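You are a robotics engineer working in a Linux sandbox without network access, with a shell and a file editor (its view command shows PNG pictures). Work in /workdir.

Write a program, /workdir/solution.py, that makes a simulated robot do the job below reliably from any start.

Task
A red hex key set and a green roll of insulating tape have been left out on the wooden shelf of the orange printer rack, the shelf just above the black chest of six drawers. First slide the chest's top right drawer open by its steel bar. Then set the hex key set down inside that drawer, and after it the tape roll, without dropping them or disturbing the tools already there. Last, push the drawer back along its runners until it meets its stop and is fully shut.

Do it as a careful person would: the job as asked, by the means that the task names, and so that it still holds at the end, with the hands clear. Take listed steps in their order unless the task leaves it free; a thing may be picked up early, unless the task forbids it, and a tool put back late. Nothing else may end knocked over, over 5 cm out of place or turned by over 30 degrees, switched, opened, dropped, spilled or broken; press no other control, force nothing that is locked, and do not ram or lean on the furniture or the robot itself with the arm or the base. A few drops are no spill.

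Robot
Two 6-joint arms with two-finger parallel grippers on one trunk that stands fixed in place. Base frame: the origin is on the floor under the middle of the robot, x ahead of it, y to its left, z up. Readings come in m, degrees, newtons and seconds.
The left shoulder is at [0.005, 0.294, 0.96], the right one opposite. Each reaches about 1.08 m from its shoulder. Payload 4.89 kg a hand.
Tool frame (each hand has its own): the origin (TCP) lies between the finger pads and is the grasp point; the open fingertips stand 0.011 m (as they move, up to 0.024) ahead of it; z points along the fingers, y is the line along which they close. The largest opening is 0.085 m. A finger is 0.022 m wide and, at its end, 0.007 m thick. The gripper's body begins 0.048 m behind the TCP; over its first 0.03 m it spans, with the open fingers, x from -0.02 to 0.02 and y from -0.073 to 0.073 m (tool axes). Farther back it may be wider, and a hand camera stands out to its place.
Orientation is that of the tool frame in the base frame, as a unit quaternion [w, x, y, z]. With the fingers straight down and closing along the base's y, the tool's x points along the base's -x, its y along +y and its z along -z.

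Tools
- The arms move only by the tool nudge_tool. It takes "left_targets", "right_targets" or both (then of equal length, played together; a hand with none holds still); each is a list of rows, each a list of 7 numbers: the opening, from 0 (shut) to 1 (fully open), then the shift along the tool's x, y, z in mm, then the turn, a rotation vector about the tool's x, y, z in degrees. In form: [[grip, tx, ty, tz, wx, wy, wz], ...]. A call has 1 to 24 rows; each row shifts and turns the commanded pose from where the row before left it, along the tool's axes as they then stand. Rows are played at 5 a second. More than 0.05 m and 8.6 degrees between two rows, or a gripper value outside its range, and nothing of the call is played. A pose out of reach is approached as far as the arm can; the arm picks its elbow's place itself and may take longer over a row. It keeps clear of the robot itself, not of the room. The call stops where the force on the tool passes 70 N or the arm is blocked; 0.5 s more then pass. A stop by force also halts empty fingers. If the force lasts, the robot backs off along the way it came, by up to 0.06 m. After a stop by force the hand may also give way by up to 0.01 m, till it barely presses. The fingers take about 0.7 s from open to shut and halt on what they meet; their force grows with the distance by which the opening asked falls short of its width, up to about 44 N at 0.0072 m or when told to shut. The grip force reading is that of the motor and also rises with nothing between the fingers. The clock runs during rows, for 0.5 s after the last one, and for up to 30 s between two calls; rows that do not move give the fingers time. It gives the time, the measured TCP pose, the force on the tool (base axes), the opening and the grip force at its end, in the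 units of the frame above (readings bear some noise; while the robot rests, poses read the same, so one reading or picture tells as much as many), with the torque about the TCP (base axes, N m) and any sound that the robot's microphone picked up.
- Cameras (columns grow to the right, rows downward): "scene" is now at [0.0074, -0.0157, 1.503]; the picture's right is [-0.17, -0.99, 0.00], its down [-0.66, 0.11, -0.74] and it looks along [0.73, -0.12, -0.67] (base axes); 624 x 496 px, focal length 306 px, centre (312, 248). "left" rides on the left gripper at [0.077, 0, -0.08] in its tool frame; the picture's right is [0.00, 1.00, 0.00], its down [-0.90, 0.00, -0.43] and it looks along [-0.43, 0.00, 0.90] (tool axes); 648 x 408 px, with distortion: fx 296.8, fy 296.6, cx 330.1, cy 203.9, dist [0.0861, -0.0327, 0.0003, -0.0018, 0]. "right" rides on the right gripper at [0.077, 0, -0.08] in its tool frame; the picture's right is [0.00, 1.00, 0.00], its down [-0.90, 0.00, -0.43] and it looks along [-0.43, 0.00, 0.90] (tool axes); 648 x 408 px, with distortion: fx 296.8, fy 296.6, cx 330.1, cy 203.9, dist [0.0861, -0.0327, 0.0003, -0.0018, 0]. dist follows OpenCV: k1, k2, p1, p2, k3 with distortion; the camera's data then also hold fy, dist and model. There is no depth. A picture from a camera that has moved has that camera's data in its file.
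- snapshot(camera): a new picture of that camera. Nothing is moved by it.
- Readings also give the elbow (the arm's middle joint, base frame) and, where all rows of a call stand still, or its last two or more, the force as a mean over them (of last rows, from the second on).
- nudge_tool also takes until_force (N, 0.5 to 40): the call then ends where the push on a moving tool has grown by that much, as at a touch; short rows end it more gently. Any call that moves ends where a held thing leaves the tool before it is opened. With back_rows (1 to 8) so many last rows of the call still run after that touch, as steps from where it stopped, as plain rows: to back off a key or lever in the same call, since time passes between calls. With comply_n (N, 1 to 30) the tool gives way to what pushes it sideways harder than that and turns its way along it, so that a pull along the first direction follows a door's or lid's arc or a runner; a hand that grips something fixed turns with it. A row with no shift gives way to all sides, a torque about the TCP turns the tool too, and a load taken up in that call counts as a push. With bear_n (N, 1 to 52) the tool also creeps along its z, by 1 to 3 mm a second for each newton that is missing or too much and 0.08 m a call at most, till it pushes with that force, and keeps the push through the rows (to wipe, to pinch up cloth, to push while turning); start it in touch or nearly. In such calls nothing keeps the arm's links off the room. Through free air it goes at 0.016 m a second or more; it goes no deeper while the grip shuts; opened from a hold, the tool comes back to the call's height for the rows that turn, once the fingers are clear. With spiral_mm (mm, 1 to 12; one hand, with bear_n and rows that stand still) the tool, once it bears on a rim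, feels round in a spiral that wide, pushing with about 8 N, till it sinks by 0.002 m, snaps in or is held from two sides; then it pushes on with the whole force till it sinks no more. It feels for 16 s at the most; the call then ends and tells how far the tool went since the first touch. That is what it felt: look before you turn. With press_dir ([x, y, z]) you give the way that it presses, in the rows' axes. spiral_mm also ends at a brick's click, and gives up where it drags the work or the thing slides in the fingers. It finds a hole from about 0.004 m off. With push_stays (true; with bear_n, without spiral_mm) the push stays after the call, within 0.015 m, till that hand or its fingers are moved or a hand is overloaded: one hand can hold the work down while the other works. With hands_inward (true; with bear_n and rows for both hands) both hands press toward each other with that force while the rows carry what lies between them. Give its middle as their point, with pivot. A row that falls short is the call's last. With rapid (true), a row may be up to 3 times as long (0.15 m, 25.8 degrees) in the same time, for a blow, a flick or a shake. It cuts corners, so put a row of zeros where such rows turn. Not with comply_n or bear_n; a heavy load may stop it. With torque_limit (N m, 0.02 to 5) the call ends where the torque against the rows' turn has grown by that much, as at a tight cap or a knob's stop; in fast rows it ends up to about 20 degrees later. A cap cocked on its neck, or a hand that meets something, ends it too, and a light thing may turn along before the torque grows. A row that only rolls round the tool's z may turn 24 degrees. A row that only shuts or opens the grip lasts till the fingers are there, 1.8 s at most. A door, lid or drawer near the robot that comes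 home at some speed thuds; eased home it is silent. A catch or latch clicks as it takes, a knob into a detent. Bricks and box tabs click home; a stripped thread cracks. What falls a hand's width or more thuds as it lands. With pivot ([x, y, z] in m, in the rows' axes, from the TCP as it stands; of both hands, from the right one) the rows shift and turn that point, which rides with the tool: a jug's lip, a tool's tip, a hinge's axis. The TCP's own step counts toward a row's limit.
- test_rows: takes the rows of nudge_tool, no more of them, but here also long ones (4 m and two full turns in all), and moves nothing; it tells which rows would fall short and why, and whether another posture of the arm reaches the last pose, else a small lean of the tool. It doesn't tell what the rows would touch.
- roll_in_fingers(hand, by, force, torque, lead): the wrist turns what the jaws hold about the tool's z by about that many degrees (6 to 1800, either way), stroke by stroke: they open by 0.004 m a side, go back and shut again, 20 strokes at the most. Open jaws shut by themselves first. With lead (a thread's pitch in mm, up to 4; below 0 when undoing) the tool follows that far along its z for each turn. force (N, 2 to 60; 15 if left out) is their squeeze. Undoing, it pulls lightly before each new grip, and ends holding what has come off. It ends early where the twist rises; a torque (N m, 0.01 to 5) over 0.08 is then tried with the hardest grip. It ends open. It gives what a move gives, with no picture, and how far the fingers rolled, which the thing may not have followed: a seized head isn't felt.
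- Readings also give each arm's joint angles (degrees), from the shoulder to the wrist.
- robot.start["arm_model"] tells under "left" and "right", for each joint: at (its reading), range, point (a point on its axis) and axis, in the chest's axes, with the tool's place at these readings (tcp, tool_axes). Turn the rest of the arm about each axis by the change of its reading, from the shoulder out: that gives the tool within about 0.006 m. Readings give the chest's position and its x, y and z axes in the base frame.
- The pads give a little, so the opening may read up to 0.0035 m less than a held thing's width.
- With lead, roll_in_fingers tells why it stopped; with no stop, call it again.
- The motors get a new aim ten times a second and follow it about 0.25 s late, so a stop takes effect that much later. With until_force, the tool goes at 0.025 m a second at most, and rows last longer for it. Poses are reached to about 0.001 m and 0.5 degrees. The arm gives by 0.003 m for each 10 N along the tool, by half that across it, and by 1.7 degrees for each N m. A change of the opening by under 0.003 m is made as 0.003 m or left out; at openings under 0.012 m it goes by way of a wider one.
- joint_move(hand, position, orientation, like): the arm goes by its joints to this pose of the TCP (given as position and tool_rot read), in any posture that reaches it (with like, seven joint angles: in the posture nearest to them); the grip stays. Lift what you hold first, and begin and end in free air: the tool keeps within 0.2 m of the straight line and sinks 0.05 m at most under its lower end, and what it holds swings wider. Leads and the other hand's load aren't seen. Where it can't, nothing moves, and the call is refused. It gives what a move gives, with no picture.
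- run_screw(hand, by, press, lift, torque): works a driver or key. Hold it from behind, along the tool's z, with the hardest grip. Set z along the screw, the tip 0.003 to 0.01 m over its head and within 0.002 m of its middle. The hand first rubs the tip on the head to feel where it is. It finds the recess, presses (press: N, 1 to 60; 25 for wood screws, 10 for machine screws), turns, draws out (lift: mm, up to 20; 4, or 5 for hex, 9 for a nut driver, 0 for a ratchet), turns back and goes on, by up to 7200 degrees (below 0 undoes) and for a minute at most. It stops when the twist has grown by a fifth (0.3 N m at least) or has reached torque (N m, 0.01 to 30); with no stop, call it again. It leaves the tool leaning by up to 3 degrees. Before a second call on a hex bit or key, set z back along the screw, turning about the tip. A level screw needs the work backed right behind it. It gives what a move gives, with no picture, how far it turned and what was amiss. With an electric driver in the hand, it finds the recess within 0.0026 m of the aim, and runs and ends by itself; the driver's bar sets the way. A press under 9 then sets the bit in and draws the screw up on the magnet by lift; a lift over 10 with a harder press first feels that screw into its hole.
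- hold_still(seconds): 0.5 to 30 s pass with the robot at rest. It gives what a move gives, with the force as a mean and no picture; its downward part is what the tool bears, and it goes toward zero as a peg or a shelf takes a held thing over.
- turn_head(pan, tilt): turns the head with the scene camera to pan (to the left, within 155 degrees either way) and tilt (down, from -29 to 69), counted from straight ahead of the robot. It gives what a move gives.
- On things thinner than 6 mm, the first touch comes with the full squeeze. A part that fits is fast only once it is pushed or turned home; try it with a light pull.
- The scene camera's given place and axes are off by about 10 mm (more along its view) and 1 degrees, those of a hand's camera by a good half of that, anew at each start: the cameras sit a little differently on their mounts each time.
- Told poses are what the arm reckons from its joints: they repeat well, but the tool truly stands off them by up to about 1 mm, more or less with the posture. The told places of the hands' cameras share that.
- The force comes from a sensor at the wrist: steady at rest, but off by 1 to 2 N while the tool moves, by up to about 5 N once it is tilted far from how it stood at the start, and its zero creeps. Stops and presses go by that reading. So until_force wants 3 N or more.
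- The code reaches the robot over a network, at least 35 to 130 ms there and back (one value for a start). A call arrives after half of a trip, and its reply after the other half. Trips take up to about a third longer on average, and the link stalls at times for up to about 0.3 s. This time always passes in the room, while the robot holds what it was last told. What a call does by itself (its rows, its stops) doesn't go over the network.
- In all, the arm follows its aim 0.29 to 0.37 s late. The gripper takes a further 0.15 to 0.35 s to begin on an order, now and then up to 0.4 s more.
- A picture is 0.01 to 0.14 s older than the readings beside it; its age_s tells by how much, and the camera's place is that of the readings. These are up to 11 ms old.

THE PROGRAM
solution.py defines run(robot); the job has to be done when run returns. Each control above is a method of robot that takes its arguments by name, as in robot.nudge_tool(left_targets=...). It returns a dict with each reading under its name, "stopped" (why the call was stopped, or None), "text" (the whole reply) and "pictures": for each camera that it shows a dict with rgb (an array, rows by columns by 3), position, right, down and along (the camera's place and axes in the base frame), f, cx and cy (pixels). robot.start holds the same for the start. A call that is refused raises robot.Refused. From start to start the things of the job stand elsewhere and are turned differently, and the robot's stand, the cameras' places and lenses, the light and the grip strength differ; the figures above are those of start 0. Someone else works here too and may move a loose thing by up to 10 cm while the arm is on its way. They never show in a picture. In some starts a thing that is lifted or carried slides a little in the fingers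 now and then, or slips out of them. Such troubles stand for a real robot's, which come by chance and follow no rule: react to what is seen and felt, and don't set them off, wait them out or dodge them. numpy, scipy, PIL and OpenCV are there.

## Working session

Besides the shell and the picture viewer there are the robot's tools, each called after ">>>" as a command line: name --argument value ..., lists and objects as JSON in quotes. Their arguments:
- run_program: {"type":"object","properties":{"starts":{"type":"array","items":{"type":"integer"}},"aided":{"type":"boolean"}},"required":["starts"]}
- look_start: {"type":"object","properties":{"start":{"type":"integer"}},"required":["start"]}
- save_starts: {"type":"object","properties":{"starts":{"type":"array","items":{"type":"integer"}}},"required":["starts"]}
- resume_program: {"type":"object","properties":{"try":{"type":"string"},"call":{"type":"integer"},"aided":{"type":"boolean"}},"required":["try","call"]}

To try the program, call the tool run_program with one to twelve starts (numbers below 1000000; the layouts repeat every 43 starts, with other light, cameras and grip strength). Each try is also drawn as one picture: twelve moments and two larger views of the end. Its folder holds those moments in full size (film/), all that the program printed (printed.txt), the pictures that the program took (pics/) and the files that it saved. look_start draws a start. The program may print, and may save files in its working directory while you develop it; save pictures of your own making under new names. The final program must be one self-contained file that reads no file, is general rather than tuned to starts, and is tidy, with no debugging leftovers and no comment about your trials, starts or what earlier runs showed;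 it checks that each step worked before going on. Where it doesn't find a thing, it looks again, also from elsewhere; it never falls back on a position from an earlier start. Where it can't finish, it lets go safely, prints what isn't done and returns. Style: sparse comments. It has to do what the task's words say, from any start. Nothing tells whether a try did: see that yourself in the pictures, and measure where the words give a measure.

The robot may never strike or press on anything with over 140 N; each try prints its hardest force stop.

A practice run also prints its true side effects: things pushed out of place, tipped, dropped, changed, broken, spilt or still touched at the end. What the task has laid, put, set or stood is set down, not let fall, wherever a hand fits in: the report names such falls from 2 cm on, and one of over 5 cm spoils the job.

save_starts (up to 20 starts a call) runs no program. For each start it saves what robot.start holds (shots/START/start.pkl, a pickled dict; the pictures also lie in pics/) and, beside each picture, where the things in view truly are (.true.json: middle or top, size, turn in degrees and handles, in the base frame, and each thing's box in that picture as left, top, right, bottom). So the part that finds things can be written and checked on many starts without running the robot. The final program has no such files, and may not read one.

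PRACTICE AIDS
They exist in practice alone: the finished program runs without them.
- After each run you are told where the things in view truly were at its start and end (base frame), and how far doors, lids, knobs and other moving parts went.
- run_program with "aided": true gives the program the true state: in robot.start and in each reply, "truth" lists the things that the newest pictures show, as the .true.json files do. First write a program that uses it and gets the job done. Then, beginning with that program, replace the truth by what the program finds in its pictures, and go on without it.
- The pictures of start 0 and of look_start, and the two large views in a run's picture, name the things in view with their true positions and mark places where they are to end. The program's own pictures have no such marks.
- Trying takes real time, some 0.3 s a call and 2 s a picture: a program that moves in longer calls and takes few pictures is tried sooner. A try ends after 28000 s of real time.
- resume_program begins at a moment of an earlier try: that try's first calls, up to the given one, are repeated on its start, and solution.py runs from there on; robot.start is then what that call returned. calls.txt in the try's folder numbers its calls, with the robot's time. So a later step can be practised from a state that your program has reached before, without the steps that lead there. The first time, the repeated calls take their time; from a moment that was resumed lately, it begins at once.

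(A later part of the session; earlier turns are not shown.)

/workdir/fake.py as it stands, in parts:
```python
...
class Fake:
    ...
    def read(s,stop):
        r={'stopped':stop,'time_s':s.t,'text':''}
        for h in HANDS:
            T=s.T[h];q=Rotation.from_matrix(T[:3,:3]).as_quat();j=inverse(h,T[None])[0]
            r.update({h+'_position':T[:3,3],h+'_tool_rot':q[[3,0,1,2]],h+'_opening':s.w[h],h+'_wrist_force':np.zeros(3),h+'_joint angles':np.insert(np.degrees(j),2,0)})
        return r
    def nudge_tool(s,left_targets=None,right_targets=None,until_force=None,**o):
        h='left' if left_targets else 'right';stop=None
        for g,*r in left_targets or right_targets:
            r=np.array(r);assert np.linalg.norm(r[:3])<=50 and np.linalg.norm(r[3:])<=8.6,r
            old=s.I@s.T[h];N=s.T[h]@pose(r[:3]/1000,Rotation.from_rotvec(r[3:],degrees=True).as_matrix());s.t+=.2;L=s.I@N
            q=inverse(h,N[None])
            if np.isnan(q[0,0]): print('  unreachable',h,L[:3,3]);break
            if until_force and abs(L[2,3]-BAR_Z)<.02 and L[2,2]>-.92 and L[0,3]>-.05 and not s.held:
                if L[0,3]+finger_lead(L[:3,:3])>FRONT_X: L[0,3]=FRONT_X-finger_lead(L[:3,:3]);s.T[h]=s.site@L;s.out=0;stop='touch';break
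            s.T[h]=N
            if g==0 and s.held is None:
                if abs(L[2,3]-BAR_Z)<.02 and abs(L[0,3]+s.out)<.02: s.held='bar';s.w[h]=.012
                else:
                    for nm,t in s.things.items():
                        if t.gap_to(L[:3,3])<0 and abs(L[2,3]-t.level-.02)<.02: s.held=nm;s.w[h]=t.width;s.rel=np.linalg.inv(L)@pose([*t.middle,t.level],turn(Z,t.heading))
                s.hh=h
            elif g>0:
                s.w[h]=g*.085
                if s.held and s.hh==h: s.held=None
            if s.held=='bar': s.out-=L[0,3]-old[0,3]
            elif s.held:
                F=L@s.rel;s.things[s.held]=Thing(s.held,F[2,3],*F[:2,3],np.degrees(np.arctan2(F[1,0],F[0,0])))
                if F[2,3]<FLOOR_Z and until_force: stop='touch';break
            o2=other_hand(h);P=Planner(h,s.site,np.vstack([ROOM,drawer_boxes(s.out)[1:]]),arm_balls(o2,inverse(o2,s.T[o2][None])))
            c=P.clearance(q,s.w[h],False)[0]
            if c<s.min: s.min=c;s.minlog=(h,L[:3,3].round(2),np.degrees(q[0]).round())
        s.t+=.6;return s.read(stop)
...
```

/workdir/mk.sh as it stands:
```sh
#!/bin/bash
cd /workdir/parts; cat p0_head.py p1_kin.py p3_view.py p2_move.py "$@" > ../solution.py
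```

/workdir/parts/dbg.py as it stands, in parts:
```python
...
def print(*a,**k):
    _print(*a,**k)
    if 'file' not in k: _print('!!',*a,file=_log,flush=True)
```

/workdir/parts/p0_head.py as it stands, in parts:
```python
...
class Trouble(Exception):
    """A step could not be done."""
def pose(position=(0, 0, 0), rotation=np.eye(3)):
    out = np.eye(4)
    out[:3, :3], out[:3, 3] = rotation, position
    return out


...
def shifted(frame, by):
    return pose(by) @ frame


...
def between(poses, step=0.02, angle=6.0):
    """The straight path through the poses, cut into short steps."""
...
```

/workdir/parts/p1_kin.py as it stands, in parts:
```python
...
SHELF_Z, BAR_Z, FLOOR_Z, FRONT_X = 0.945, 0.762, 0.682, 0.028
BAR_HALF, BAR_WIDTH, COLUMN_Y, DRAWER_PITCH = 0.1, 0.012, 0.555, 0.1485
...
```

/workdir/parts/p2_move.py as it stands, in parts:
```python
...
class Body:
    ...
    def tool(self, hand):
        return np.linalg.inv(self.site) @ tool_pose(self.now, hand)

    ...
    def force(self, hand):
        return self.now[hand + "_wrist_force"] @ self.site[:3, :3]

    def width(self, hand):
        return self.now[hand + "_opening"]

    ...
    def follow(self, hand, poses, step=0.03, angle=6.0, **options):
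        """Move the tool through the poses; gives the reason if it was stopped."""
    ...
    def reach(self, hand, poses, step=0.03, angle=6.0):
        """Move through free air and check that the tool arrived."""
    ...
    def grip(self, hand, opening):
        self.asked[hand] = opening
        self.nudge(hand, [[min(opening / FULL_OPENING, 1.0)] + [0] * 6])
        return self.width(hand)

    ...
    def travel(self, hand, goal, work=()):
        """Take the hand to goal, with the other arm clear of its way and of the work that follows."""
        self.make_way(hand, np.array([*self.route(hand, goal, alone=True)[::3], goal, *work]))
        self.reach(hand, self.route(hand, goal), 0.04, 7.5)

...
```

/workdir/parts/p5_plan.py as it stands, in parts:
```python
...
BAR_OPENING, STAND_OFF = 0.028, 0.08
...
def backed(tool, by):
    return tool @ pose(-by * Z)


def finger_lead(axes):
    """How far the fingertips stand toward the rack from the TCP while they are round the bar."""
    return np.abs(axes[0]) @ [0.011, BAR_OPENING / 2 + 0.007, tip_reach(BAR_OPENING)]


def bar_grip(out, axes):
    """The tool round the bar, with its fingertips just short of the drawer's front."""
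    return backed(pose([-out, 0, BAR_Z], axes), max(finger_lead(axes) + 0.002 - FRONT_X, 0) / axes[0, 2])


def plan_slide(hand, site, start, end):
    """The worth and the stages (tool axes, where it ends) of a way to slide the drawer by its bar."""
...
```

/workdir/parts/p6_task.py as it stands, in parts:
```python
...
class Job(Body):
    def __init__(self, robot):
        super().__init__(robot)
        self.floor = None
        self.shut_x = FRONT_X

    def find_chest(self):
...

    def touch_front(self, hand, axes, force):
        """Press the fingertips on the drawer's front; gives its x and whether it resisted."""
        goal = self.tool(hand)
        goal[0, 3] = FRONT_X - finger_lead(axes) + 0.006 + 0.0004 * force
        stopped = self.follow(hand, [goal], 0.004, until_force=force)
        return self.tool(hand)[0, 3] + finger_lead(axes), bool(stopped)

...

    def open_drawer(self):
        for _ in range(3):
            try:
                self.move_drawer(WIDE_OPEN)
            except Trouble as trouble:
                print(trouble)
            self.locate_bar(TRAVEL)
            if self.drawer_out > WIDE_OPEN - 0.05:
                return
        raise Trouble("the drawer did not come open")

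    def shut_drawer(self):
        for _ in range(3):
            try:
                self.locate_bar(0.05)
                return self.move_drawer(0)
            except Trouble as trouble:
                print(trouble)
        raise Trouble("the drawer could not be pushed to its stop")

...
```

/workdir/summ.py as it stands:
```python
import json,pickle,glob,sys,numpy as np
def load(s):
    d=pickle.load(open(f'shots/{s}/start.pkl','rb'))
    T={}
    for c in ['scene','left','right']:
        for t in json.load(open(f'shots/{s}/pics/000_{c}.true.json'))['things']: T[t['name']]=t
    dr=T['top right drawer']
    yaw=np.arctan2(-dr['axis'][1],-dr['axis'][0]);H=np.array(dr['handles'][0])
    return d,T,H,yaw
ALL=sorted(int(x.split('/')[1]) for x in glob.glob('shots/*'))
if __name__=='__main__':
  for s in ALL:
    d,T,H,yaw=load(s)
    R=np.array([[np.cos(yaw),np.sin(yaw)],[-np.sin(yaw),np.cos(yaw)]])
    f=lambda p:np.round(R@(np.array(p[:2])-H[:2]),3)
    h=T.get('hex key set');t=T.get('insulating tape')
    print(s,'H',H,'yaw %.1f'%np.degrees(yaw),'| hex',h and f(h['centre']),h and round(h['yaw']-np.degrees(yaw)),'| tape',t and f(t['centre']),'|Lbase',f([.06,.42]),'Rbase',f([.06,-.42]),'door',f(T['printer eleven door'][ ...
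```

```bash
cd /workdir && ls runs/008_start0; cat runs/008_start0/printed.txt; cut -c1-170 runs/008_start0/log.txt
```

```text
calls.txt
film
film.png
log.txt
pics
printed.txt
solution.py
v01.pkl
v02.pkl
v03.pkl
v04.pkl
v05.pkl
v06.pkl
v07.pkl
v08.pkl
v09.pkl
v10.pkl
v11.pkl
v12.pkl
calibrate (array([ 0.0017, -0.0012, -0.0087]), np.float64(0.6148046851158142))
calibrate (array([ 0.0026,  0.002 , -0.0097]), np.float64(0.4821169376373291))
find_rack (np.float64(162.05124481567933), np.float64(79.24187630515011))
  t 5.7 r 8 [-0.2008  0.0002  0.9684] F [-0.  -1.8  0.4] w 0.0851 [ 14   8 129 177  99  11]  
view 1 right site [ 0.7735 -0.1907] 0.01 out 0.0000
refine_rack (array([-0.004 , -0.0023]), np.float64(-0.04218302859965218))
find_bar (array([-0.    , -0.0002]), np.float64(11.232000806630822))
  t 8.7 r 1 [-0.1969  0.0023  0.9683] F [ 0.4 -1.2  0.1] w 0.0281 [ 14   8 130 177  99  11]  
  t 12.7 r 16 [-0.0792 -0.0013  0.7686] F [ 0.  -1.7  1. ] w 0.0281 [ 13  73 105 263 103 -89]  
  t 14.1 r 3 [-0.0195  0.0005  0.7641] F [-0.8 -1.5  1.5] w 0.0281 [ 12  75  95 255 102 -89]  
  t 16.2 r 8 [0.0025 0.0009 0.7641] F [-0.9 -1.4  1. ] w 0.0277 [ 11  76  92 253 101 -89] {'until_force': 4} stopped in row 8 (right hand): the force on the tool changed 
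  t 17.2 r 1 [-0.0005 -0.0002  0.7615] F [ 0.2 -1.7  1.2] w 0.0281 [ 11  76  92 253 101 -89]  
  t 18.7 r 1 [-0.0003 -0.0002  0.7618] F [ 0.7 -1.4  2.7] w 0.0118 [ 11  76  92 253 101 -89]  
  t 20.8 r 7 [-0.0735 -0.0004  0.7618] F [12.2 -1.3  0.5] w 0.0118 [ 13  74 103 262 103 -89] {'comply_n': 6} 
  t 21.8 r 1 [-0.0735 -0.0004  0.7618] F [ 5.4 -1.9  0.6] w 0.0118 [ 13  74 103 262 103 -89]  
  t 23.5 r 1 [-0.0735 -0.0004  0.7617] F [ 0.1 -2.2  0.4] w 0.0285 [ 13  74 103 262 103 -89]  
  t 26.3 r 10 [-0.083   0.0028  0.7712] F [-0.5 -1.7 -0.7] w 0.0285 [ 18  46 111 192 115 -75]  
  t 27.8 r 1 [-0.0827  0.0029  0.7716] F [ 1.4 -1.5  0.2] w 0.0122 [ 18  46 111 192 115 -75]  
  t 32.5 r 20 [-0.3159  0.0027  0.7717] F [11.7 -6.2  0.7] w 0.0122 [ 29  38 141 210 121 -64] {'comply_n': 6} 
  t 33.5 r 1 [-0.316   0.0027  0.7718] F [ 6.8 -2.2  1.6] w 0.0122 [ 29  38 141 210 121 -64]  
  t 35.6 r 1 [-0.316   0.0027  0.7718] F [-0.5 -0.9  0.8] w 0.0277 [ 29  38 141 210 121 -64]  
  t 37.4 r 5 [-0.3679  0.0222  0.831 ] F [-1.  -0.6  0.7] w 0.0277 [ 36  23 145 194 124 -57]  
  t 41.0 r 14 [-0.42    0.0479  0.9076] F [ 0.1 -1.4  0.5] w 0.0277 [ 46   4 143 166 128  48]  
view 2 right site [ 0.77  -0.193] -0.03 out 0.3064
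find_bar (array([ 0.3066, -0.0025]), np.float64(11.639424863863724))
  t 46.9 l 24 [-0.1935  0.0428  1.0339] F [0.2 0.  0.6] w 0.0851 [  41   34   65  109   99 -120]  
  t 48.2 l 3 [-0.1929  0.0102  1.0044] F [ 0.1 -0.2  0.4] w 0.0851 [  43   38   64  112  100 -138]  
view 3 left site [ 0.77  -0.193] -0.03 out 0.3066
  t 53.7 l 19 [0.044  0.3782 1.2267] F [-0.6 -0.6  1. ] w 0.0851 [  10   42   24   77  100 -141]  
view 4 left site [ 0.77  -0.193] -0.03 out 0.3066
find_thing hex [0.0523 0.4457] h-179.5 mis 0.6
find_thing tap [0.062  0.3033] h0.0 mis 0.5
plan_transfer (('left', np.float64(0.5190798577444866), array([0, 0]), np.float64(0.066), array([-0.1486,  0.16  , 60.    ])), np.float64(0.11205567556516861))
  t 57.1 l 1 [0.044  0.3782 1.2267] F [-0.7 -0.7  1. ] w 0.0665 [  10   42   24   77  100 -141]  
  t 62.1 l 21 [0.0519 0.4458 1.0726] F [0.1 0.  0.7] w 0.0665 [ 2 41 44 85 90  3]  
view 5 left site [ 0.77  -0.193] -0.03 out 0.3066
find_thing hex [0.0468 0.4414] h-179.9 mis 0.5
find_thing tap [0.0567 0.299 ] h0.0 mis 0.4
  t 64.7 l 3 [0.0464 0.4415 1.0211] F [-0.1  0.2  0.6] w 0.0665 [ 3 40 53 93 90  3]  
view 6 left site [ 0.77  -0.193] -0.03 out 0.3066
find_thing hex [0.0477 0.4419] h-179.9 mis 0.8
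find_thing tap [0.0571 0.2998] h0.0 mis 0.4
  t 68.7 l 9 [0.0476 0.4419 0.9722] F [-0.   0.2  0.5] w 0.0665 [  3  41  59 100  90   3] {'until_force': 5} 
  t 70.3 l 1 [0.0475 0.4419 0.9724] F [-0.9  0.4  0.6] w 0.0361 [  3  41  59 100  90   3]  
  t 75.8 l 24 [-0.1474  0.1595  0.8425] F [ 0.   0.  -1.6] w 0.0361 [ 28  40  81 121  90  88]  
  t 77.3 l 4 [-0.1489  0.1598  0.7481] F [ 0.   0.  -1.7] w 0.0361 [ 28  47  84 132  90  88]  
  t 80.4 l 13 [-0.1484  0.1598  0.7096] F [ 0.1  0.3 -0.8] w 0.0361 [ 28  51  84 135  90  88] {'until_force': 4} stopped in row 12 (left hand): the force on the tool chan
  t 81.7 l 1 [-0.1485  0.1598  0.7097] F [0.1 0.1 0.1] w 0.0505 [ 28  51  84 135  90  88]  
  t 83.9 l 7 [-0.149   0.1598  0.8696] F [0.3 0.1 0. ] w 0.0505 [ 28  38  80 118  90  88]  
  t 85.4 l 1 [-0.149   0.1598  0.8697] F [ 0.3  0.1 -0.1] w 0.0851 [ 28  38  80 118  90  88]  
  t 87.6 l 7 [-0.1377  0.0737  0.9526] F [ 0.4  0.8 -0.7] w 0.0851 [ 29  40  66 108  76  42]  
view 7 left site [ 0.77  -0.193] -0.03 out 0.3066
find_thing hex [-0.1508  0.1573] h60.1 mis 1.3
  t 94.8 l 24 [-0.0701  0.3099  1.3415] F [ 0.  -0.1  0.1] w 0.0851 [ 10  22  41  83  77 154]  
  t 96.9 l 6 [0.0444 0.4321 1.2282] F [-0.3 -0.1  0. ] w 0.0851 [  1  33  38  85  83 152]  
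view 8 left site [ 0.77  -0.193] -0.03 out 0.3066
find_thing tap [0.0636 0.2992] h0.0 mis 0.5
find_thing hex None
plan_transfer (('left', np.int64(300), array([-12,   0]), np.float64(0.085), array([ -0.1486,   0.055 , 270.    ])), np.float64(0.09800355601158119))
  t 99.5 l 1 [0.044  0.4318 1.2279] F [ 0.  -0.2  0.1] w 0.0851 [  1  33  39  85  83 152]  
  t 105.1 l 24 [0.0546 0.3401 1.0956] F [0.1 0.2 0.4] w 0.0851 [  7  39  47  95  81 -15]  
  t 107.1 l 6 [0.0514 0.3199 1.0666] F [-0.1  0.6  0.4] w 0.0851 [  9  40  49  96  81 -50]  
view 9 left site [ 0.77  -0.193] -0.03 out 0.3066
find_thing tap [0.0562 0.3007] h0.0 mis 0.4
find_thing hex None
  t 109.8 l 3 [0.0498 0.3119 1.0175] F [0.2 0.6 0.4] w 0.0851 [  9  41  55 103  81 -50]  
view 10 left site [ 0.77  -0.193] -0.03 out 0.3066
find_thing tap [0.0563 0.301 ] h0.0 mis 0.3
find_thing hex [-0.0056  0.3086] h-194.8 mis 5.9
  t 114.0 l 9 [0.0549 0.3038 0.9683] F [-0.1  0.6  0. ] w 0.0851 [ 10  43  58 109  81 -49] {'until_force': 5} 
  t 116.0 l 1 [0.0549 0.3038 0.9685] F [-0.1  0.5  0.3] w 0.0604 [ 10  43  58 109  81 -50]  
  t 121.6 l 24 [-0.1488  0.0577  0.8388] F [ 0.3  0.3 -0.4] w 0.0604 [ 32  45  74 126  80 -58]  
  t 123.1 l 4 [-0.1482  0.058   0.7458] F [ 0.2  0.3 -0.2] w 0.0604 [ 32  53  76 135  80 -58]  
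  t 126.2 l 14 [-0.1478  0.0577  0.7054] F [-0.2  0.3  1. ] w 0.0604 [ 32  56  76 139  80 -58] {'until_force': 4} stopped in row 13 (left hand): the force on the tool cha
  t 127.6 l 1 [-0.1488  0.0579  0.7055] F [-0.1  0.5  0.2] w 0.0779 [ 32  56  76 139  80 -58]  
  t 129.7 l 7 [-0.1486  0.0583  0.87  ] F [ 0.4  0.2 -0.5] w 0.0779 [ 32  43  73 123  80 -58]  
  t 131.1 l 1 [-0.1486  0.0583  0.8701] F [ 0.6  0.2 -0.4] w 0.0851 [ 32  43  73 123  80 -58]  
  t 134.7 l 14 [-0.1933  0.0104  0.9051] F [-0.1  0.1 -0.3] w 0.0851 [  43   42   72  125  100 -139]  
view 11 left site [ 0.77  -0.193] -0.03 out 0.3066
find_thing tap [-0.1451  0.0543] h0.0 mis 0.5
  t 136.2 r 1 [-0.4207  0.0475  0.9075] F [-1.2 -1.4  1.2] w 0.0277 [ 46   4 143 165 128  49]  
view 12 right site [ 0.77  -0.193] -0.03 out 0.3066
find_bar (array([ 0.3063, -0.0026]), np.float64(11.652744147253088))
  t 137.4 r 1 [-0.4209  0.0476  0.9074] F [-1.1 -1.   1.2] w 0.0277 [ 46   4 143 165 128  49]  
  t 143.0 l 24 [-0.2715  0.3554  1.1786] F [ 0.3 -0.1 -0.1] w 0.0851 [15  0 85 84 90  0]  
  t 146.1 r 12 [-0.3624  0.0001  0.8297] F [-0.9  0.3  0.1] w 0.0277 [ 23  25 154 216 104 108]  
  t 148.2 r 7 [-0.3117 -0.0007  0.7691] F [-1.  -1.3  0.7] w 0.0277 [ 19  41 147 226 103 105]  
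  t 149.8 r 1 [-0.3129 -0.0005  0.7681] F [-2.6 -1.   1. ] w 0.0118 [ 20  41 147 226 103 105]  
  t 154.7 r 20 [-0.087  -0.0004  0.768 ] F [-11.7  -0.3  -1. ] w 0.0118 [ 11  45 116 200  98  98] {'comply_n': 6} 
  t 155.7 r 1 [-0.087  -0.0004  0.768 ] F [-9.1 -3.2  0. ] w 0.0118 [ 11  45 116 200  98  98]  
  t 157.4 r 1 [-0.087  -0.0004  0.768 ] F [-0.6 -1.5  1.1] w 0.0285 [ 11  45 116 200  98  98]  
  t 160.2 r 10 [-0.0786  0.0001  0.7656] F [-2.3 -1.6 -0.4] w 0.0285 [ 13  74 104 263 103  91]  
  t 161.7 r 1 [-0.0795 -0.0001  0.7619] F [-4.8 -1.4 -3.6] w 0.0118 [ 13  74 104 263 103  91]  
  t 163.8 r 7 [-0.0071  0.      0.7618] F [-12.   -3.5  -2.2] w 0.0118 [ 11  76  93 254 101  91] {'comply_n': 6} 
  t 164.8 r 1 [-0.007   0.      0.7618] F [-5.1 -1.1 -2.7] w 0.0118 [ 11  76  93 254 101  91]  
  t 166.5 r 1 [-0.007   0.      0.7618] F [-0.1 -1.7  0.6] w 0.0281 [ 11  76  93 254 101  91]  
  t 168.2 r 6 [0.0027 0.0002 0.7672] F [-4.9 -2.5  1.1] w 0.0247 [ 11  75  92 253 101  91] {'until_force': np.float64(16.700595322784604)} stopped in row 6 (right hand): 
  t 169.9 r 5 [-0.0752 -0.0003  0.7722] F [ 0.9 -1.5  0.9] w 0.0277 [ 13  73 104 262 103  91]  
```

View /workdir/runs/008_start0/film.png

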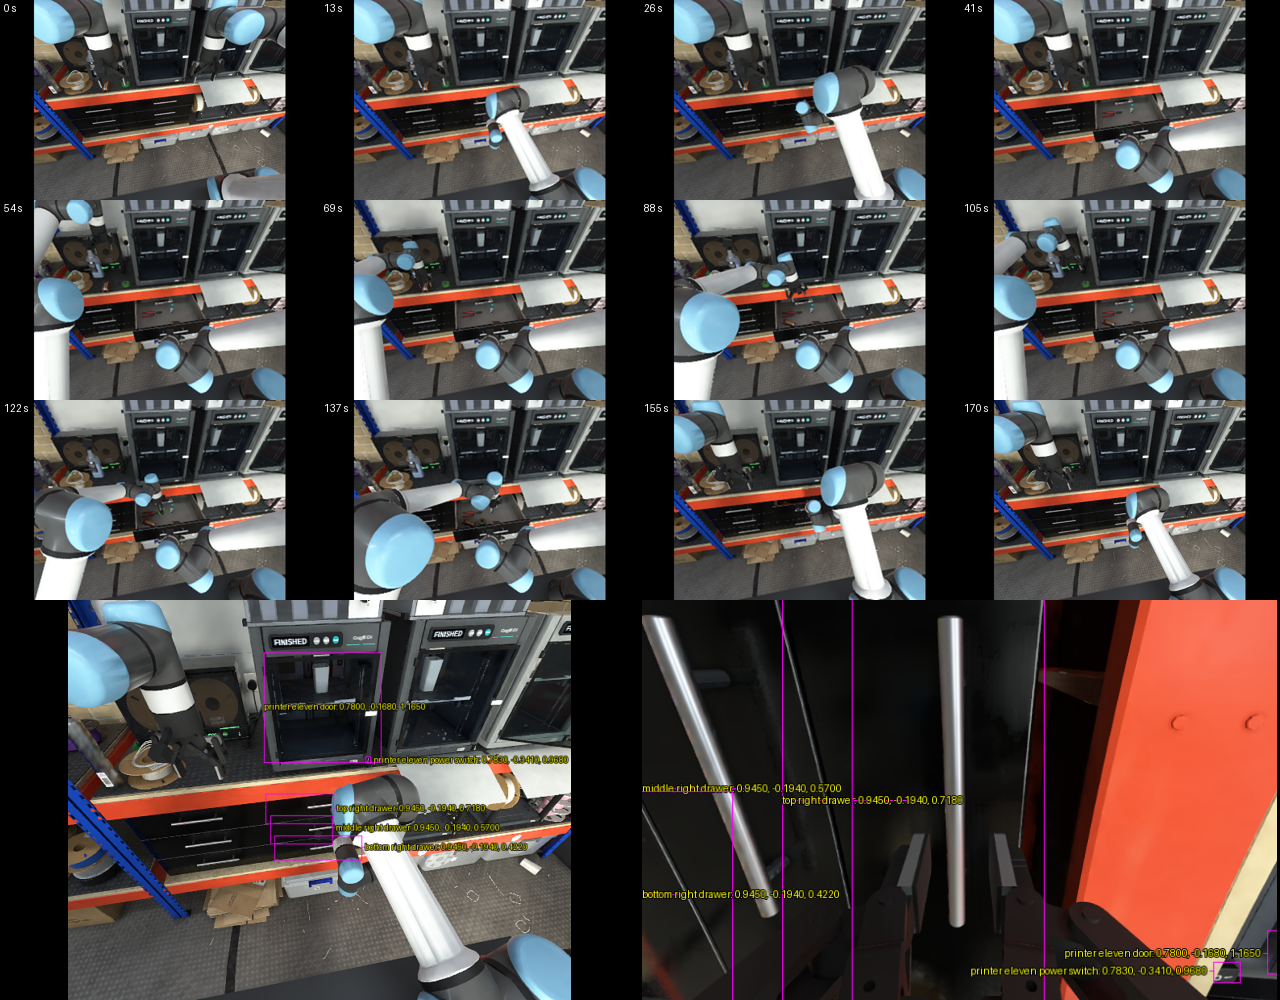

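```bash
cd /workdir && python3 - <<'E'
s=open('parts/p6_task.py').read()
a=s.index("    def touch_front(");b=s.index("    def open_drawer(")
s=s[:a]+'''    def touch_front(self, hand, axes):
        """Feel for the shut drawer's front and correct the rack's place by it."""
        goal = self.tool(hand)
        goal[0, 3] = FRONT_X - finger_lead(axes) + 0.012
        if self.follow(hand, [goal], 0.004, until_force=4):
            self.site = self.site @ pose((self.tool(hand)[0, 3] + finger_lead(axes) - FRONT_X) * X)

    def slide(self, hand, end):
        """Grip the bar, move the drawer along its runners and let go."""
        idle = self.force(hand)
        if abs(self.grip(hand, 0) - BAR_WIDTH) > 0.005:
            raise Trouble("the fingers missed the bar")
        origin = self.tool(hand)[0, 3] + self.drawer_out

        def push(by, step, **options):
            stopped = self.follow(hand, [shifted(self.tool(hand), by * X)], step, **options)
            self.drawer_out = origin - self.tool(hand)[0, 3]
            if stopped or abs(self.width(hand) - BAR_WIDTH) > 0.005:
                raise Trouble(f"the drawer did not follow the hand ({stopped or 'the bar slipped out'})")
            return (idle - self.force(hand))[0]

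        drag = 0
        for _ in range(3):
            rest = self.drawer_out - max(end, 0.006)
            if abs(rest) > 0.005:
                drag = push(rest, 0.012, comply_n=6)
        if end == 0:
            for _ in range(12):
                before = self.drawer_out
                if push(0.003, 0.0015) > drag + 7 and before - self.drawer_out < 0.001:
                    break
            else:
                raise Trouble("the drawer met no stop")
        self.follow(hand, [shifted(self.tool(hand), 0.0002 * (self.force(hand) - idle))])
        self.grip(hand, BAR_OPENING)

    def move_drawer(self, end):
        hand, stages = self.plan_slide(end)
        grips = [bar_grip(out, axes) for axes, out in [(stages[0][0], self.drawer_out), *stages]]
        if self.asked[hand] != BAR_OPENING:
            self.grip(hand, BAR_OPENING)
        self.travel(hand, backed(grips[0], STAND_OFF), between(grips, 0.05, 20))
        try:
            if self.drawer_out == 0:
                self.reach(hand, [backed(grips[0], 0.02)], 0.02)
                self.touch_front(hand, stages[0][0])
            for axes, out in stages:
                if self.follow(hand, [bar_grip(self.drawer_out, axes)], 0.012, 5):
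                    raise Trouble("the hand was stopped at the bar")
                self.slide(hand, out)
        finally:
            if self.asked[hand] != BAR_OPENING:
                self.grip(hand, BAR_OPENING)
            self.follow(hand, [backed(self.tool(hand), STAND_OFF)], 0.02)

'''+s[b:]
s=s.replace('''                return self.move_drawer(0)
''','''                self.move_drawer(0)
                if self.drawer_out < 0.005:
                    return
''')
s=s.replace("        self.shut_x = FRONT_X\n","")
open('parts/p6_task.py','w').write(s)
s=open('fake.py').read()
s=s.replace("            s.T[h]=N\n","""            if s.held=='bar' and s.out-(L[0,3]-old[0,3])<0: s.push=30;s.T[h]=s.site@shifted(old,s.out*X);s.out=0;continue
            s.T[h]=N;s.push=0
""").replace("h+'_wrist_force':np.zeros(3)","h+'_wrist_force':-getattr(s,'push',0)*s.site[:3,0]")
open('fake.py','w').write(s)
E
python3 fake.py 3; ./mk.sh p4_see.py p5_plan.py p6_task.py dbg.py; python3 views.py runs/008_start0 4 0.7
```

```text
3 | cpu 5 t 133 min 10 | r [(0, 0, 0, 0.08), (0, 35, 0, 0.31)] w41 | r t[0 0] o66 [-15  10  60] w109 | r t[-24   0] o85 [-11 -18 270] w73
     ('right', array([-0.11, -0.18,  0.87]), array([-39.,  44.,  76., 136., 108.,  49.]))
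```

View /workdir/v/a.png

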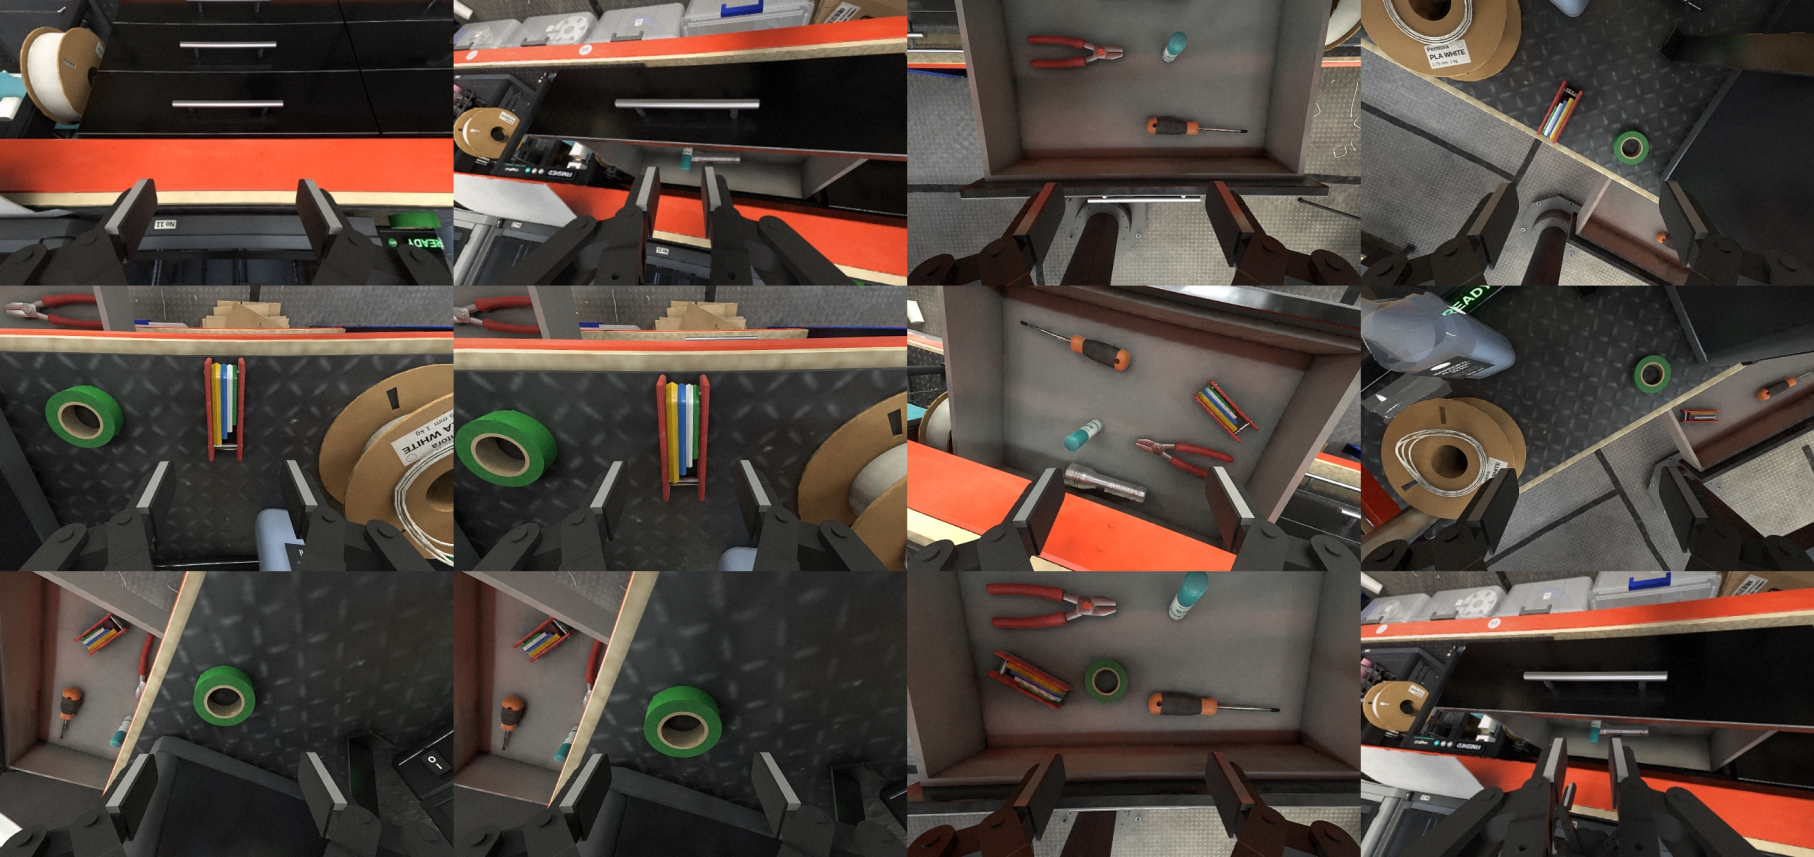

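>>> run_program --starts '[1,3,10,32]'

```text
start 1: the program ran to its end; ended at 198 s after 92 calls; force stops 0; side effects: none; picture: runs/009_start1/film.png
truly, at the start (base frame, m): top right drawer middle [0.945, -0.295, 0.718], slid to 0.0 (shut 0.0, open 0.33); hex key set middle [0.82, 0.15, 0.959], turned 0.0 degrees; insulating tape middle [0.808, 0.003, 0.954], turned -172.0 degrees; printer eleven door middle [0.78, -0.268, 1.165], turned to 0.0 degrees (shut 0.0, open 125.0); printer eleven print key middle [0.779, -0.299, 1.369], slid to -0.0 (shut 0.0, open 0.002); printer eleven bed key middle [0.779, -0.273, 1.369], slid to -0.0 (shut 0.0, open 0.002); printer eleven power switch middle [0.783, -0.441, 0.968], turned to 9.0 degrees (shut -9.0, open 9.0); left feeder slot dial middle [0.783, -0.372, 1.458], turned to 150.0 degrees (shut 0.0, open 150.0); pen pot middle [0.946, -0.286, 1.224], turned -87.0 degrees; printer twelve door middle [0.784, -0.721, 1.165], turned to 0.0 degrees (shut 0.0, open 125.0); build plate middle [0.967, -0.265, 1.18], turned -90.0 degrees; printer eleven print bed middle [0.979, -0.265, 1.165], slid to 0.088 (shut 0.0, open 0.215)
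truly, at the end (base frame, m): top right drawer middle [0.945, -0.295, 0.718], slid to 0.0 (shut 0.0, open 0.33); hex key set middle [0.949, -0.242, 0.696], turned -60.0 degrees; insulating tape middle [0.919, -0.122, 0.691], turned 8.0 degrees; cross screwdriver middle [0.887, -0.405, 0.697], turned -94.0 degrees; middle right drawer middle [0.945, -0.295, 0.57], slid to 0.0 (shut 0.0, open 0.33); glue stick middle [1.027, -0.345, 0.73], turned -90.0 degrees; pliers middle [1.022, -0.171, 0.69], turned -90.0 degrees; filament spool middle [0.825, -0.619, 0.66], turned 180.0 degrees; printer eleven door middle [0.78, -0.268, 1.165], turned to 0.0 degrees (shut 0.0, open 125.0); bottom right drawer middle [0.945, -0.295, 0.422], slid to 0.0 (shut 0.0, open 0.33); torch middle [1.137, -0.295, 0.704], turned -90.0 degrees
truly, parts that move: top right drawer slides from 0 (shut) to 330 (open) mm: 0 at the start, 0 to 305.8 on the way, 0 at the end; printer eleven door turns from 0 (shut) to 125 (open) degrees: 0 at the start, 0 to 0 on the way, 0 at the end; printer eleven print key slides from 0 (shut) to 2 (open) mm: -0 at the start, -0 to -0 on the way, -0 at the end; printer eleven bed key slides from 0 (shut) to 2 (open) mm: -0 at the start, -0 to -0 on the way, -0 at the end; printer eleven power switch turns from -9 (shut) to 9 (open) degrees: 9 at the start, 9 to 9 on the way, 9 at the end; left feeder slot dial turns from 0 (shut) to 150 (open) degrees: 150 at the start, 150 to 150 on the way, 150 at the end; printer twelve door turns from 0 (shut) to 125 (open) degrees: 0 at the start, 0 to 0 on the way, 0 at the end; printer eleven print bed slides from 0 (shut) to 215 (open) mm: 88 at the start, 88 to 88 on the way, 88 at the end

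start 3: the program ran to its end; ended at 182 s after 80 calls; force stops 0; side effects: none; picture: runs/009_start3/film.png
truly, at the start (base frame, m): top right drawer middle [0.995, -0.695, 0.718], slid to 0.0 (shut 0.0, open 0.33); hex key set middle [0.846, -0.254, 0.959], turned -26.0 degrees; insulating tape middle [0.871, -0.405, 0.954], turned 78.0 degrees; adhesive spray can middle [0.87, 0.09, 1.071], turned -90.0 degrees
truly, at the end (base frame, m): top right drawer middle [0.995, -0.695, 0.718], slid to 0.0 (shut 0.0, open 0.33); insulating tape middle [0.955, -0.517, 0.691], turned -103.0 degrees; printer eleven power switch middle [0.833, -0.841, 0.968], turned to 9.0 degrees (shut -9.0, open 9.0); middle right drawer middle [0.995, -0.695, 0.57], slid to 0.0 (shut 0.0, open 0.33); filament spool middle [0.875, -1.019, 0.66], turned 180.0 degrees; printer eleven door middle [0.83, -0.668, 1.165], turned to 0.0 degrees (shut 0.0, open 125.0); adhesive spray can middle [0.87, 0.09, 1.071], turned -90.0 degrees; bottom right drawer middle [0.995, -0.695, 0.422], slid to 0.0 (shut 0.0, open 0.33)
truly, parts that move: top right drawer slides from 0 (shut) to 330 (open) mm: 0 at the start, 0 to 309.7 on the way, 0 at the end; printer eleven power switch turns from -9 (shut) to 9 (open) degrees: 9 at the start, 9 to 9 on the way, 9 at the end; printer eleven door turns from 0 (shut) to 125 (open) degrees: 0 at the start, 0 to 0 on the way, 0 at the end; middle right drawer slides from 0 (shut) to 330 (open) mm: 0 at the start, 0 to 0 on the way, 0 at the end; bottom right drawer slides from 0 (shut) to 330 (open) mm: 0 at the start, 0 to 0 on the way, 0 at the end; printer eleven load key slides from 0 (shut) to 2 (open) mm: -0 at the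 start, -0 to -0 on the way, -0 at the end; spray trigger turns from 0 (shut) to 24 (open) degrees: -0 at the start, -0 to -0 on the way, -0 at the end; printer eleven print bed slides from 0 (shut) to 215 (open) mm: 88 at the start, 88 to 88 on the way, 88 at the end

start 10: the program ran to its end; ended at 187 s after 81 calls; force stops 0; side effects: none; picture: runs/009_start10/film.png
truly, at the start (base frame, m): top right drawer middle [1.018, 0.106, 0.718], slid to 0.0 (shut 0.0, open 0.33); hex key set middle [0.615, 0.332, 0.959], turned 45.0 degrees; insulating tape middle [0.704, 0.318, 0.954], turned -123.0 degrees; spray trigger middle [0.707, 0.479, 1.183], turned to -0.0 degrees (shut 0.0, open 24.0); filament coil middle [0.506, 0.524, 1.029], turned -45.0 degrees; alcohol spray bottle middle [0.681, 0.513, 1.095], turned -53.0 degrees; filament spool middle [0.503, 0.522, 0.977], turned -5.0 degrees; adhesive spray can middle [0.375, 0.573, 1.071], turned -45.0 degrees; printed brace middle [0.862, 0.354, 1.046], turned -45.0 degrees
truly, at the end (base frame, m): top right drawer middle [1.018, 0.106, 0.718], slid to 0.0 (shut 0.0, open 0.33); hex key set middle [0.988, 0.133, 0.696], turned -15.0 degrees; insulating tape middle [0.9, 0.202, 0.691], turned -63.0 degrees; cross screwdriver middle [1.055, -0.012, 0.697], turned -49.0 degrees; middle right drawer middle [1.018, 0.106, 0.57], slid to 0.0 (shut 0.0, open 0.33); filament spool middle [1.162, -0.208, 0.66], turned -135.0 degrees; adhesive spray can middle [0.375, 0.573, 1.071], turned -45.0 degrees; filament spool middle [0.503, 0.522, 0.977], turned -5.0 degrees; bottom right drawer middle [1.018, 0.106, 0.422], slid to 0.0 (shut 0.0, open 0.33); filament coil middle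 [0.506, 0.524, 1.029], turned -45.0 degrees; printer eleven door middle [0.883, 0.008, 1.165], turned to 0.0 degrees (shut 0.0, open 125.0)
truly, parts that move: top right drawer slides from 0 (shut) to 330 (open) mm: 0 at the start, 0 to 306.5 on the way, 0 at the end; spray trigger turns from 0 (shut) to 24 (open) degrees: -0 at the start, -0 to -0 on the way, -0 at the end; printer eleven door turns from 0 (shut) to 125 (open) degrees: 0 at the start, 0 to 0 on the way, 0 at the end; dryer dry key slides from 0 (shut) to 2 (open) mm: -0 at the start, -0 to -0 on the way, -0 at the end; middle right drawer slides from 0 (shut) to 330 (open) mm: 0 at the start, 0 to 0 on the way, 0 at the end; bottom right drawer slides from 0 (shut) to 330 (open) mm: 0 at the start, 0 to 0 on the way, 0 at the end; dryer power switch turns from -9 (shut) to 9 (open) degrees: 9 at the start, 9 to 9 on the way, 9 at the end; dryer lid turns from 0 (shut) to 100 (open) degrees: -0 at the start, -0 to -0 on the way, -0 at the end

start 32: the program ran to its end; ended at 183 s after 87 calls; force stops 0; side effects: none; picture: runs/009_start32/film.png
truly, at the start (base frame, m): top right drawer middle [0.695, 1.045, 0.718], slid to 0.0 (shut 0.0, open 0.33); hex key set middle [0.24, 0.966, 0.959], turned 95.0 degrees; insulating tape middle [0.328, 0.963, 0.954], turned -72.0 degrees; filament coil middle [0.037, 0.978, 1.029], turned 0.0 degrees; adhesive can spray button middle [-0.09, 0.92, 1.211], slid to -0.0 (shut 0.0, open 0.003); filament spool middle [0.037, 0.975, 0.977], turned 40.0 degrees; adhesive spray can middle [-0.09, 0.92, 1.071], turned 0.0 degrees; alcohol spray bottle middle [0.169, 1.094, 1.095], turned -8.0 degrees; printed brace middle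 [0.41, 1.11, 1.046], turned 0.0 degrees
truly, at the end (base frame, m): top right drawer middle [0.695, 1.045, 0.718], slid to 0.0 (shut 0.0, open 0.33); printer eleven power switch middle [0.841, 0.883, 0.968], turned to 9.0 degrees (shut -9.0, open 9.0); middle right drawer middle [0.695, 1.045, 0.57], slid to 0.0 (shut 0.0, open 0.33); glue stick middle [0.745, 1.127, 0.73], turned 0.0 degrees; filament spool middle [1.019, 0.925, 0.66], turned -90.0 degrees; printer eleven door middle [0.668, 0.88, 1.165], turned to 0.0 degrees (shut 0.0, open 125.0); bottom right drawer middle [0.695, 1.045, 0.422], slid to 0.0 (shut 0.0, open 0.33); torch middle [0.694, 1.237, 0.704], turned 0.0 degrees
truly, parts that move: top right drawer slides from 0 (shut) to 330 (open) mm: 0 at the start, 0 to 306.5 on the way, 0 at the end; adhesive can spray button slides from 0 (shut) to 3 (open) mm: -0 at the start, -0 to -0 on the way, -0 at the end; printer eleven door turns from 0 (shut) to 125 (open) degrees: 0 at the start, 0 to 0 on the way, 0 at the end; printer eleven power switch turns from -9 (shut) to 9 (open) degrees: 9 at the start, 9 to 9 on the way, 9 at the end; middle right drawer slides from 0 (shut) to 330 (open) mm: 0 at the start, 0 to 0 on the way, 0 at the end; bottom right drawer slides from 0 (shut) to 330 (open) mm: 0 at the start, 0 to 0 on the way, 0 at the end; printer eleven load key slides from 0 (shut) to 2 (open) mm: -0 at the start, -0 to -0 on the way, -0 at the end; dryer lid turns from 0 (shut) to 100 (open) degrees: -0 at the start, -0 to -0 on the way, -0 at the end
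```

```bash
cd /workdir && cat > lg.py <<'E'
import sys,re,glob
from summ import load
import numpy as np
for r in sorted(glob.glob('runs/%s_start*'%sys.argv[1]),key=lambda r:int(r.split('start')[1])):
    n=int(r.split('start')[1]);L=open(r+'/log.txt').read().split('\n');d,T,H,yaw=load(n%43)
    v=[l for l in L if l.startswith('view')][1];m=re.search(r'site \[(.*)\] (\S+)',v);e=np.array(m[1].split(),float)-H[:2]
    F=max(np.linalg.norm(np.array(re.search(r'F \[(.*?)\]',l)[1].split(),float)) for l in L if l.startswith('  t'))
    plans=[re.sub(r'np\.\w+|array|[(),\']|\s+(?=\s)|(?<=\.\d\d\d)\d+','',l[14:]) for l in L if l.startswith('plan_tr')]
    print(n,'site err',(e*1000).round(1),'%.2f'%(float(m[2])-np.degrees(yaw)),'Fmax %.0f'%F,'views',sum(l.startswith('view') for l in L),'bar',[round(float(re.findall(r'[\d.]+',l)[-1]),1) for l in L if l.startswith('find_bar')],'drawer-mis',[l.split()[-1] for l in L if l.startswith('find_thing') and '[-0.1' in l])
    if len(sys.argv)>2: print('     ',' | '.join(plans))
    for l in L:
        if l.startswith('!!') or 'sound' in l or 'heard' in l or ('stopped' in l and 'until_force' not in l): print('    ',l[:230])
E
python3 lg.py 009 p
```

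```text
1 site err [ 0.4 -1.4] 0.52 Fmax 24 views 16 bar [12.3, 12.1, 3.6, 11.6] drawer-mis ['0.7', '0.9']
      left 359.775 [0 0] 0.066 [-0.140 0.13  60. ] 0.107 | left 358.683 [-12 0] 0.066 [ -0.125 0.055  300. ] 0.092 | left 358.548 [-12 0] 0.066 [ -0.125 0.055  300. ] 0.093 | left 300 [-12 0] 0.085 [ -0.155 0.175  120. ] 0.066
3 site err [0.1 2.7] 0.92 Fmax 27 views 12 bar [11.9, 12.5, 12.4] drawer-mis ['0.9', '1.2']
      right 154.399 [12 0] 0.066 [ -0.138 0.07  210. ] 0.110 | right 300 [-24 0] 0.085 [ -0.168 0.175  120. ] 0.082
10 site err [-0.8  2.7] 0.00 Fmax 27 views 12 bar [11.3, 12.7, 12.8] drawer-mis ['1.0', '1.2']
      right -0.193 [-24 0] 0.046 [ -0.134 0.04  300. ] 0.094 | right 0 [-24 0] 0.085 [-0.149 0.145  60. ] 0.069
32 site err [0.9 0.2] -0.27 Fmax 23 views 15 bar [11.0, 11.8, 12.0] drawer-mis ['1.4', '0.5']
      left 5.686 [-12 0] 0.054 [-0.152 0.16  60. ] 0.079 | left 345 [0 0] 0.085 [ -0.152 0.055  270. ] 0.104 | left 15 [-12 0] 0.085 [ -0.152 0.055  270. ] 0.094 | left 15 [-24 0] 0.085 [ -0.152 0.04  270. ] 0.090
```

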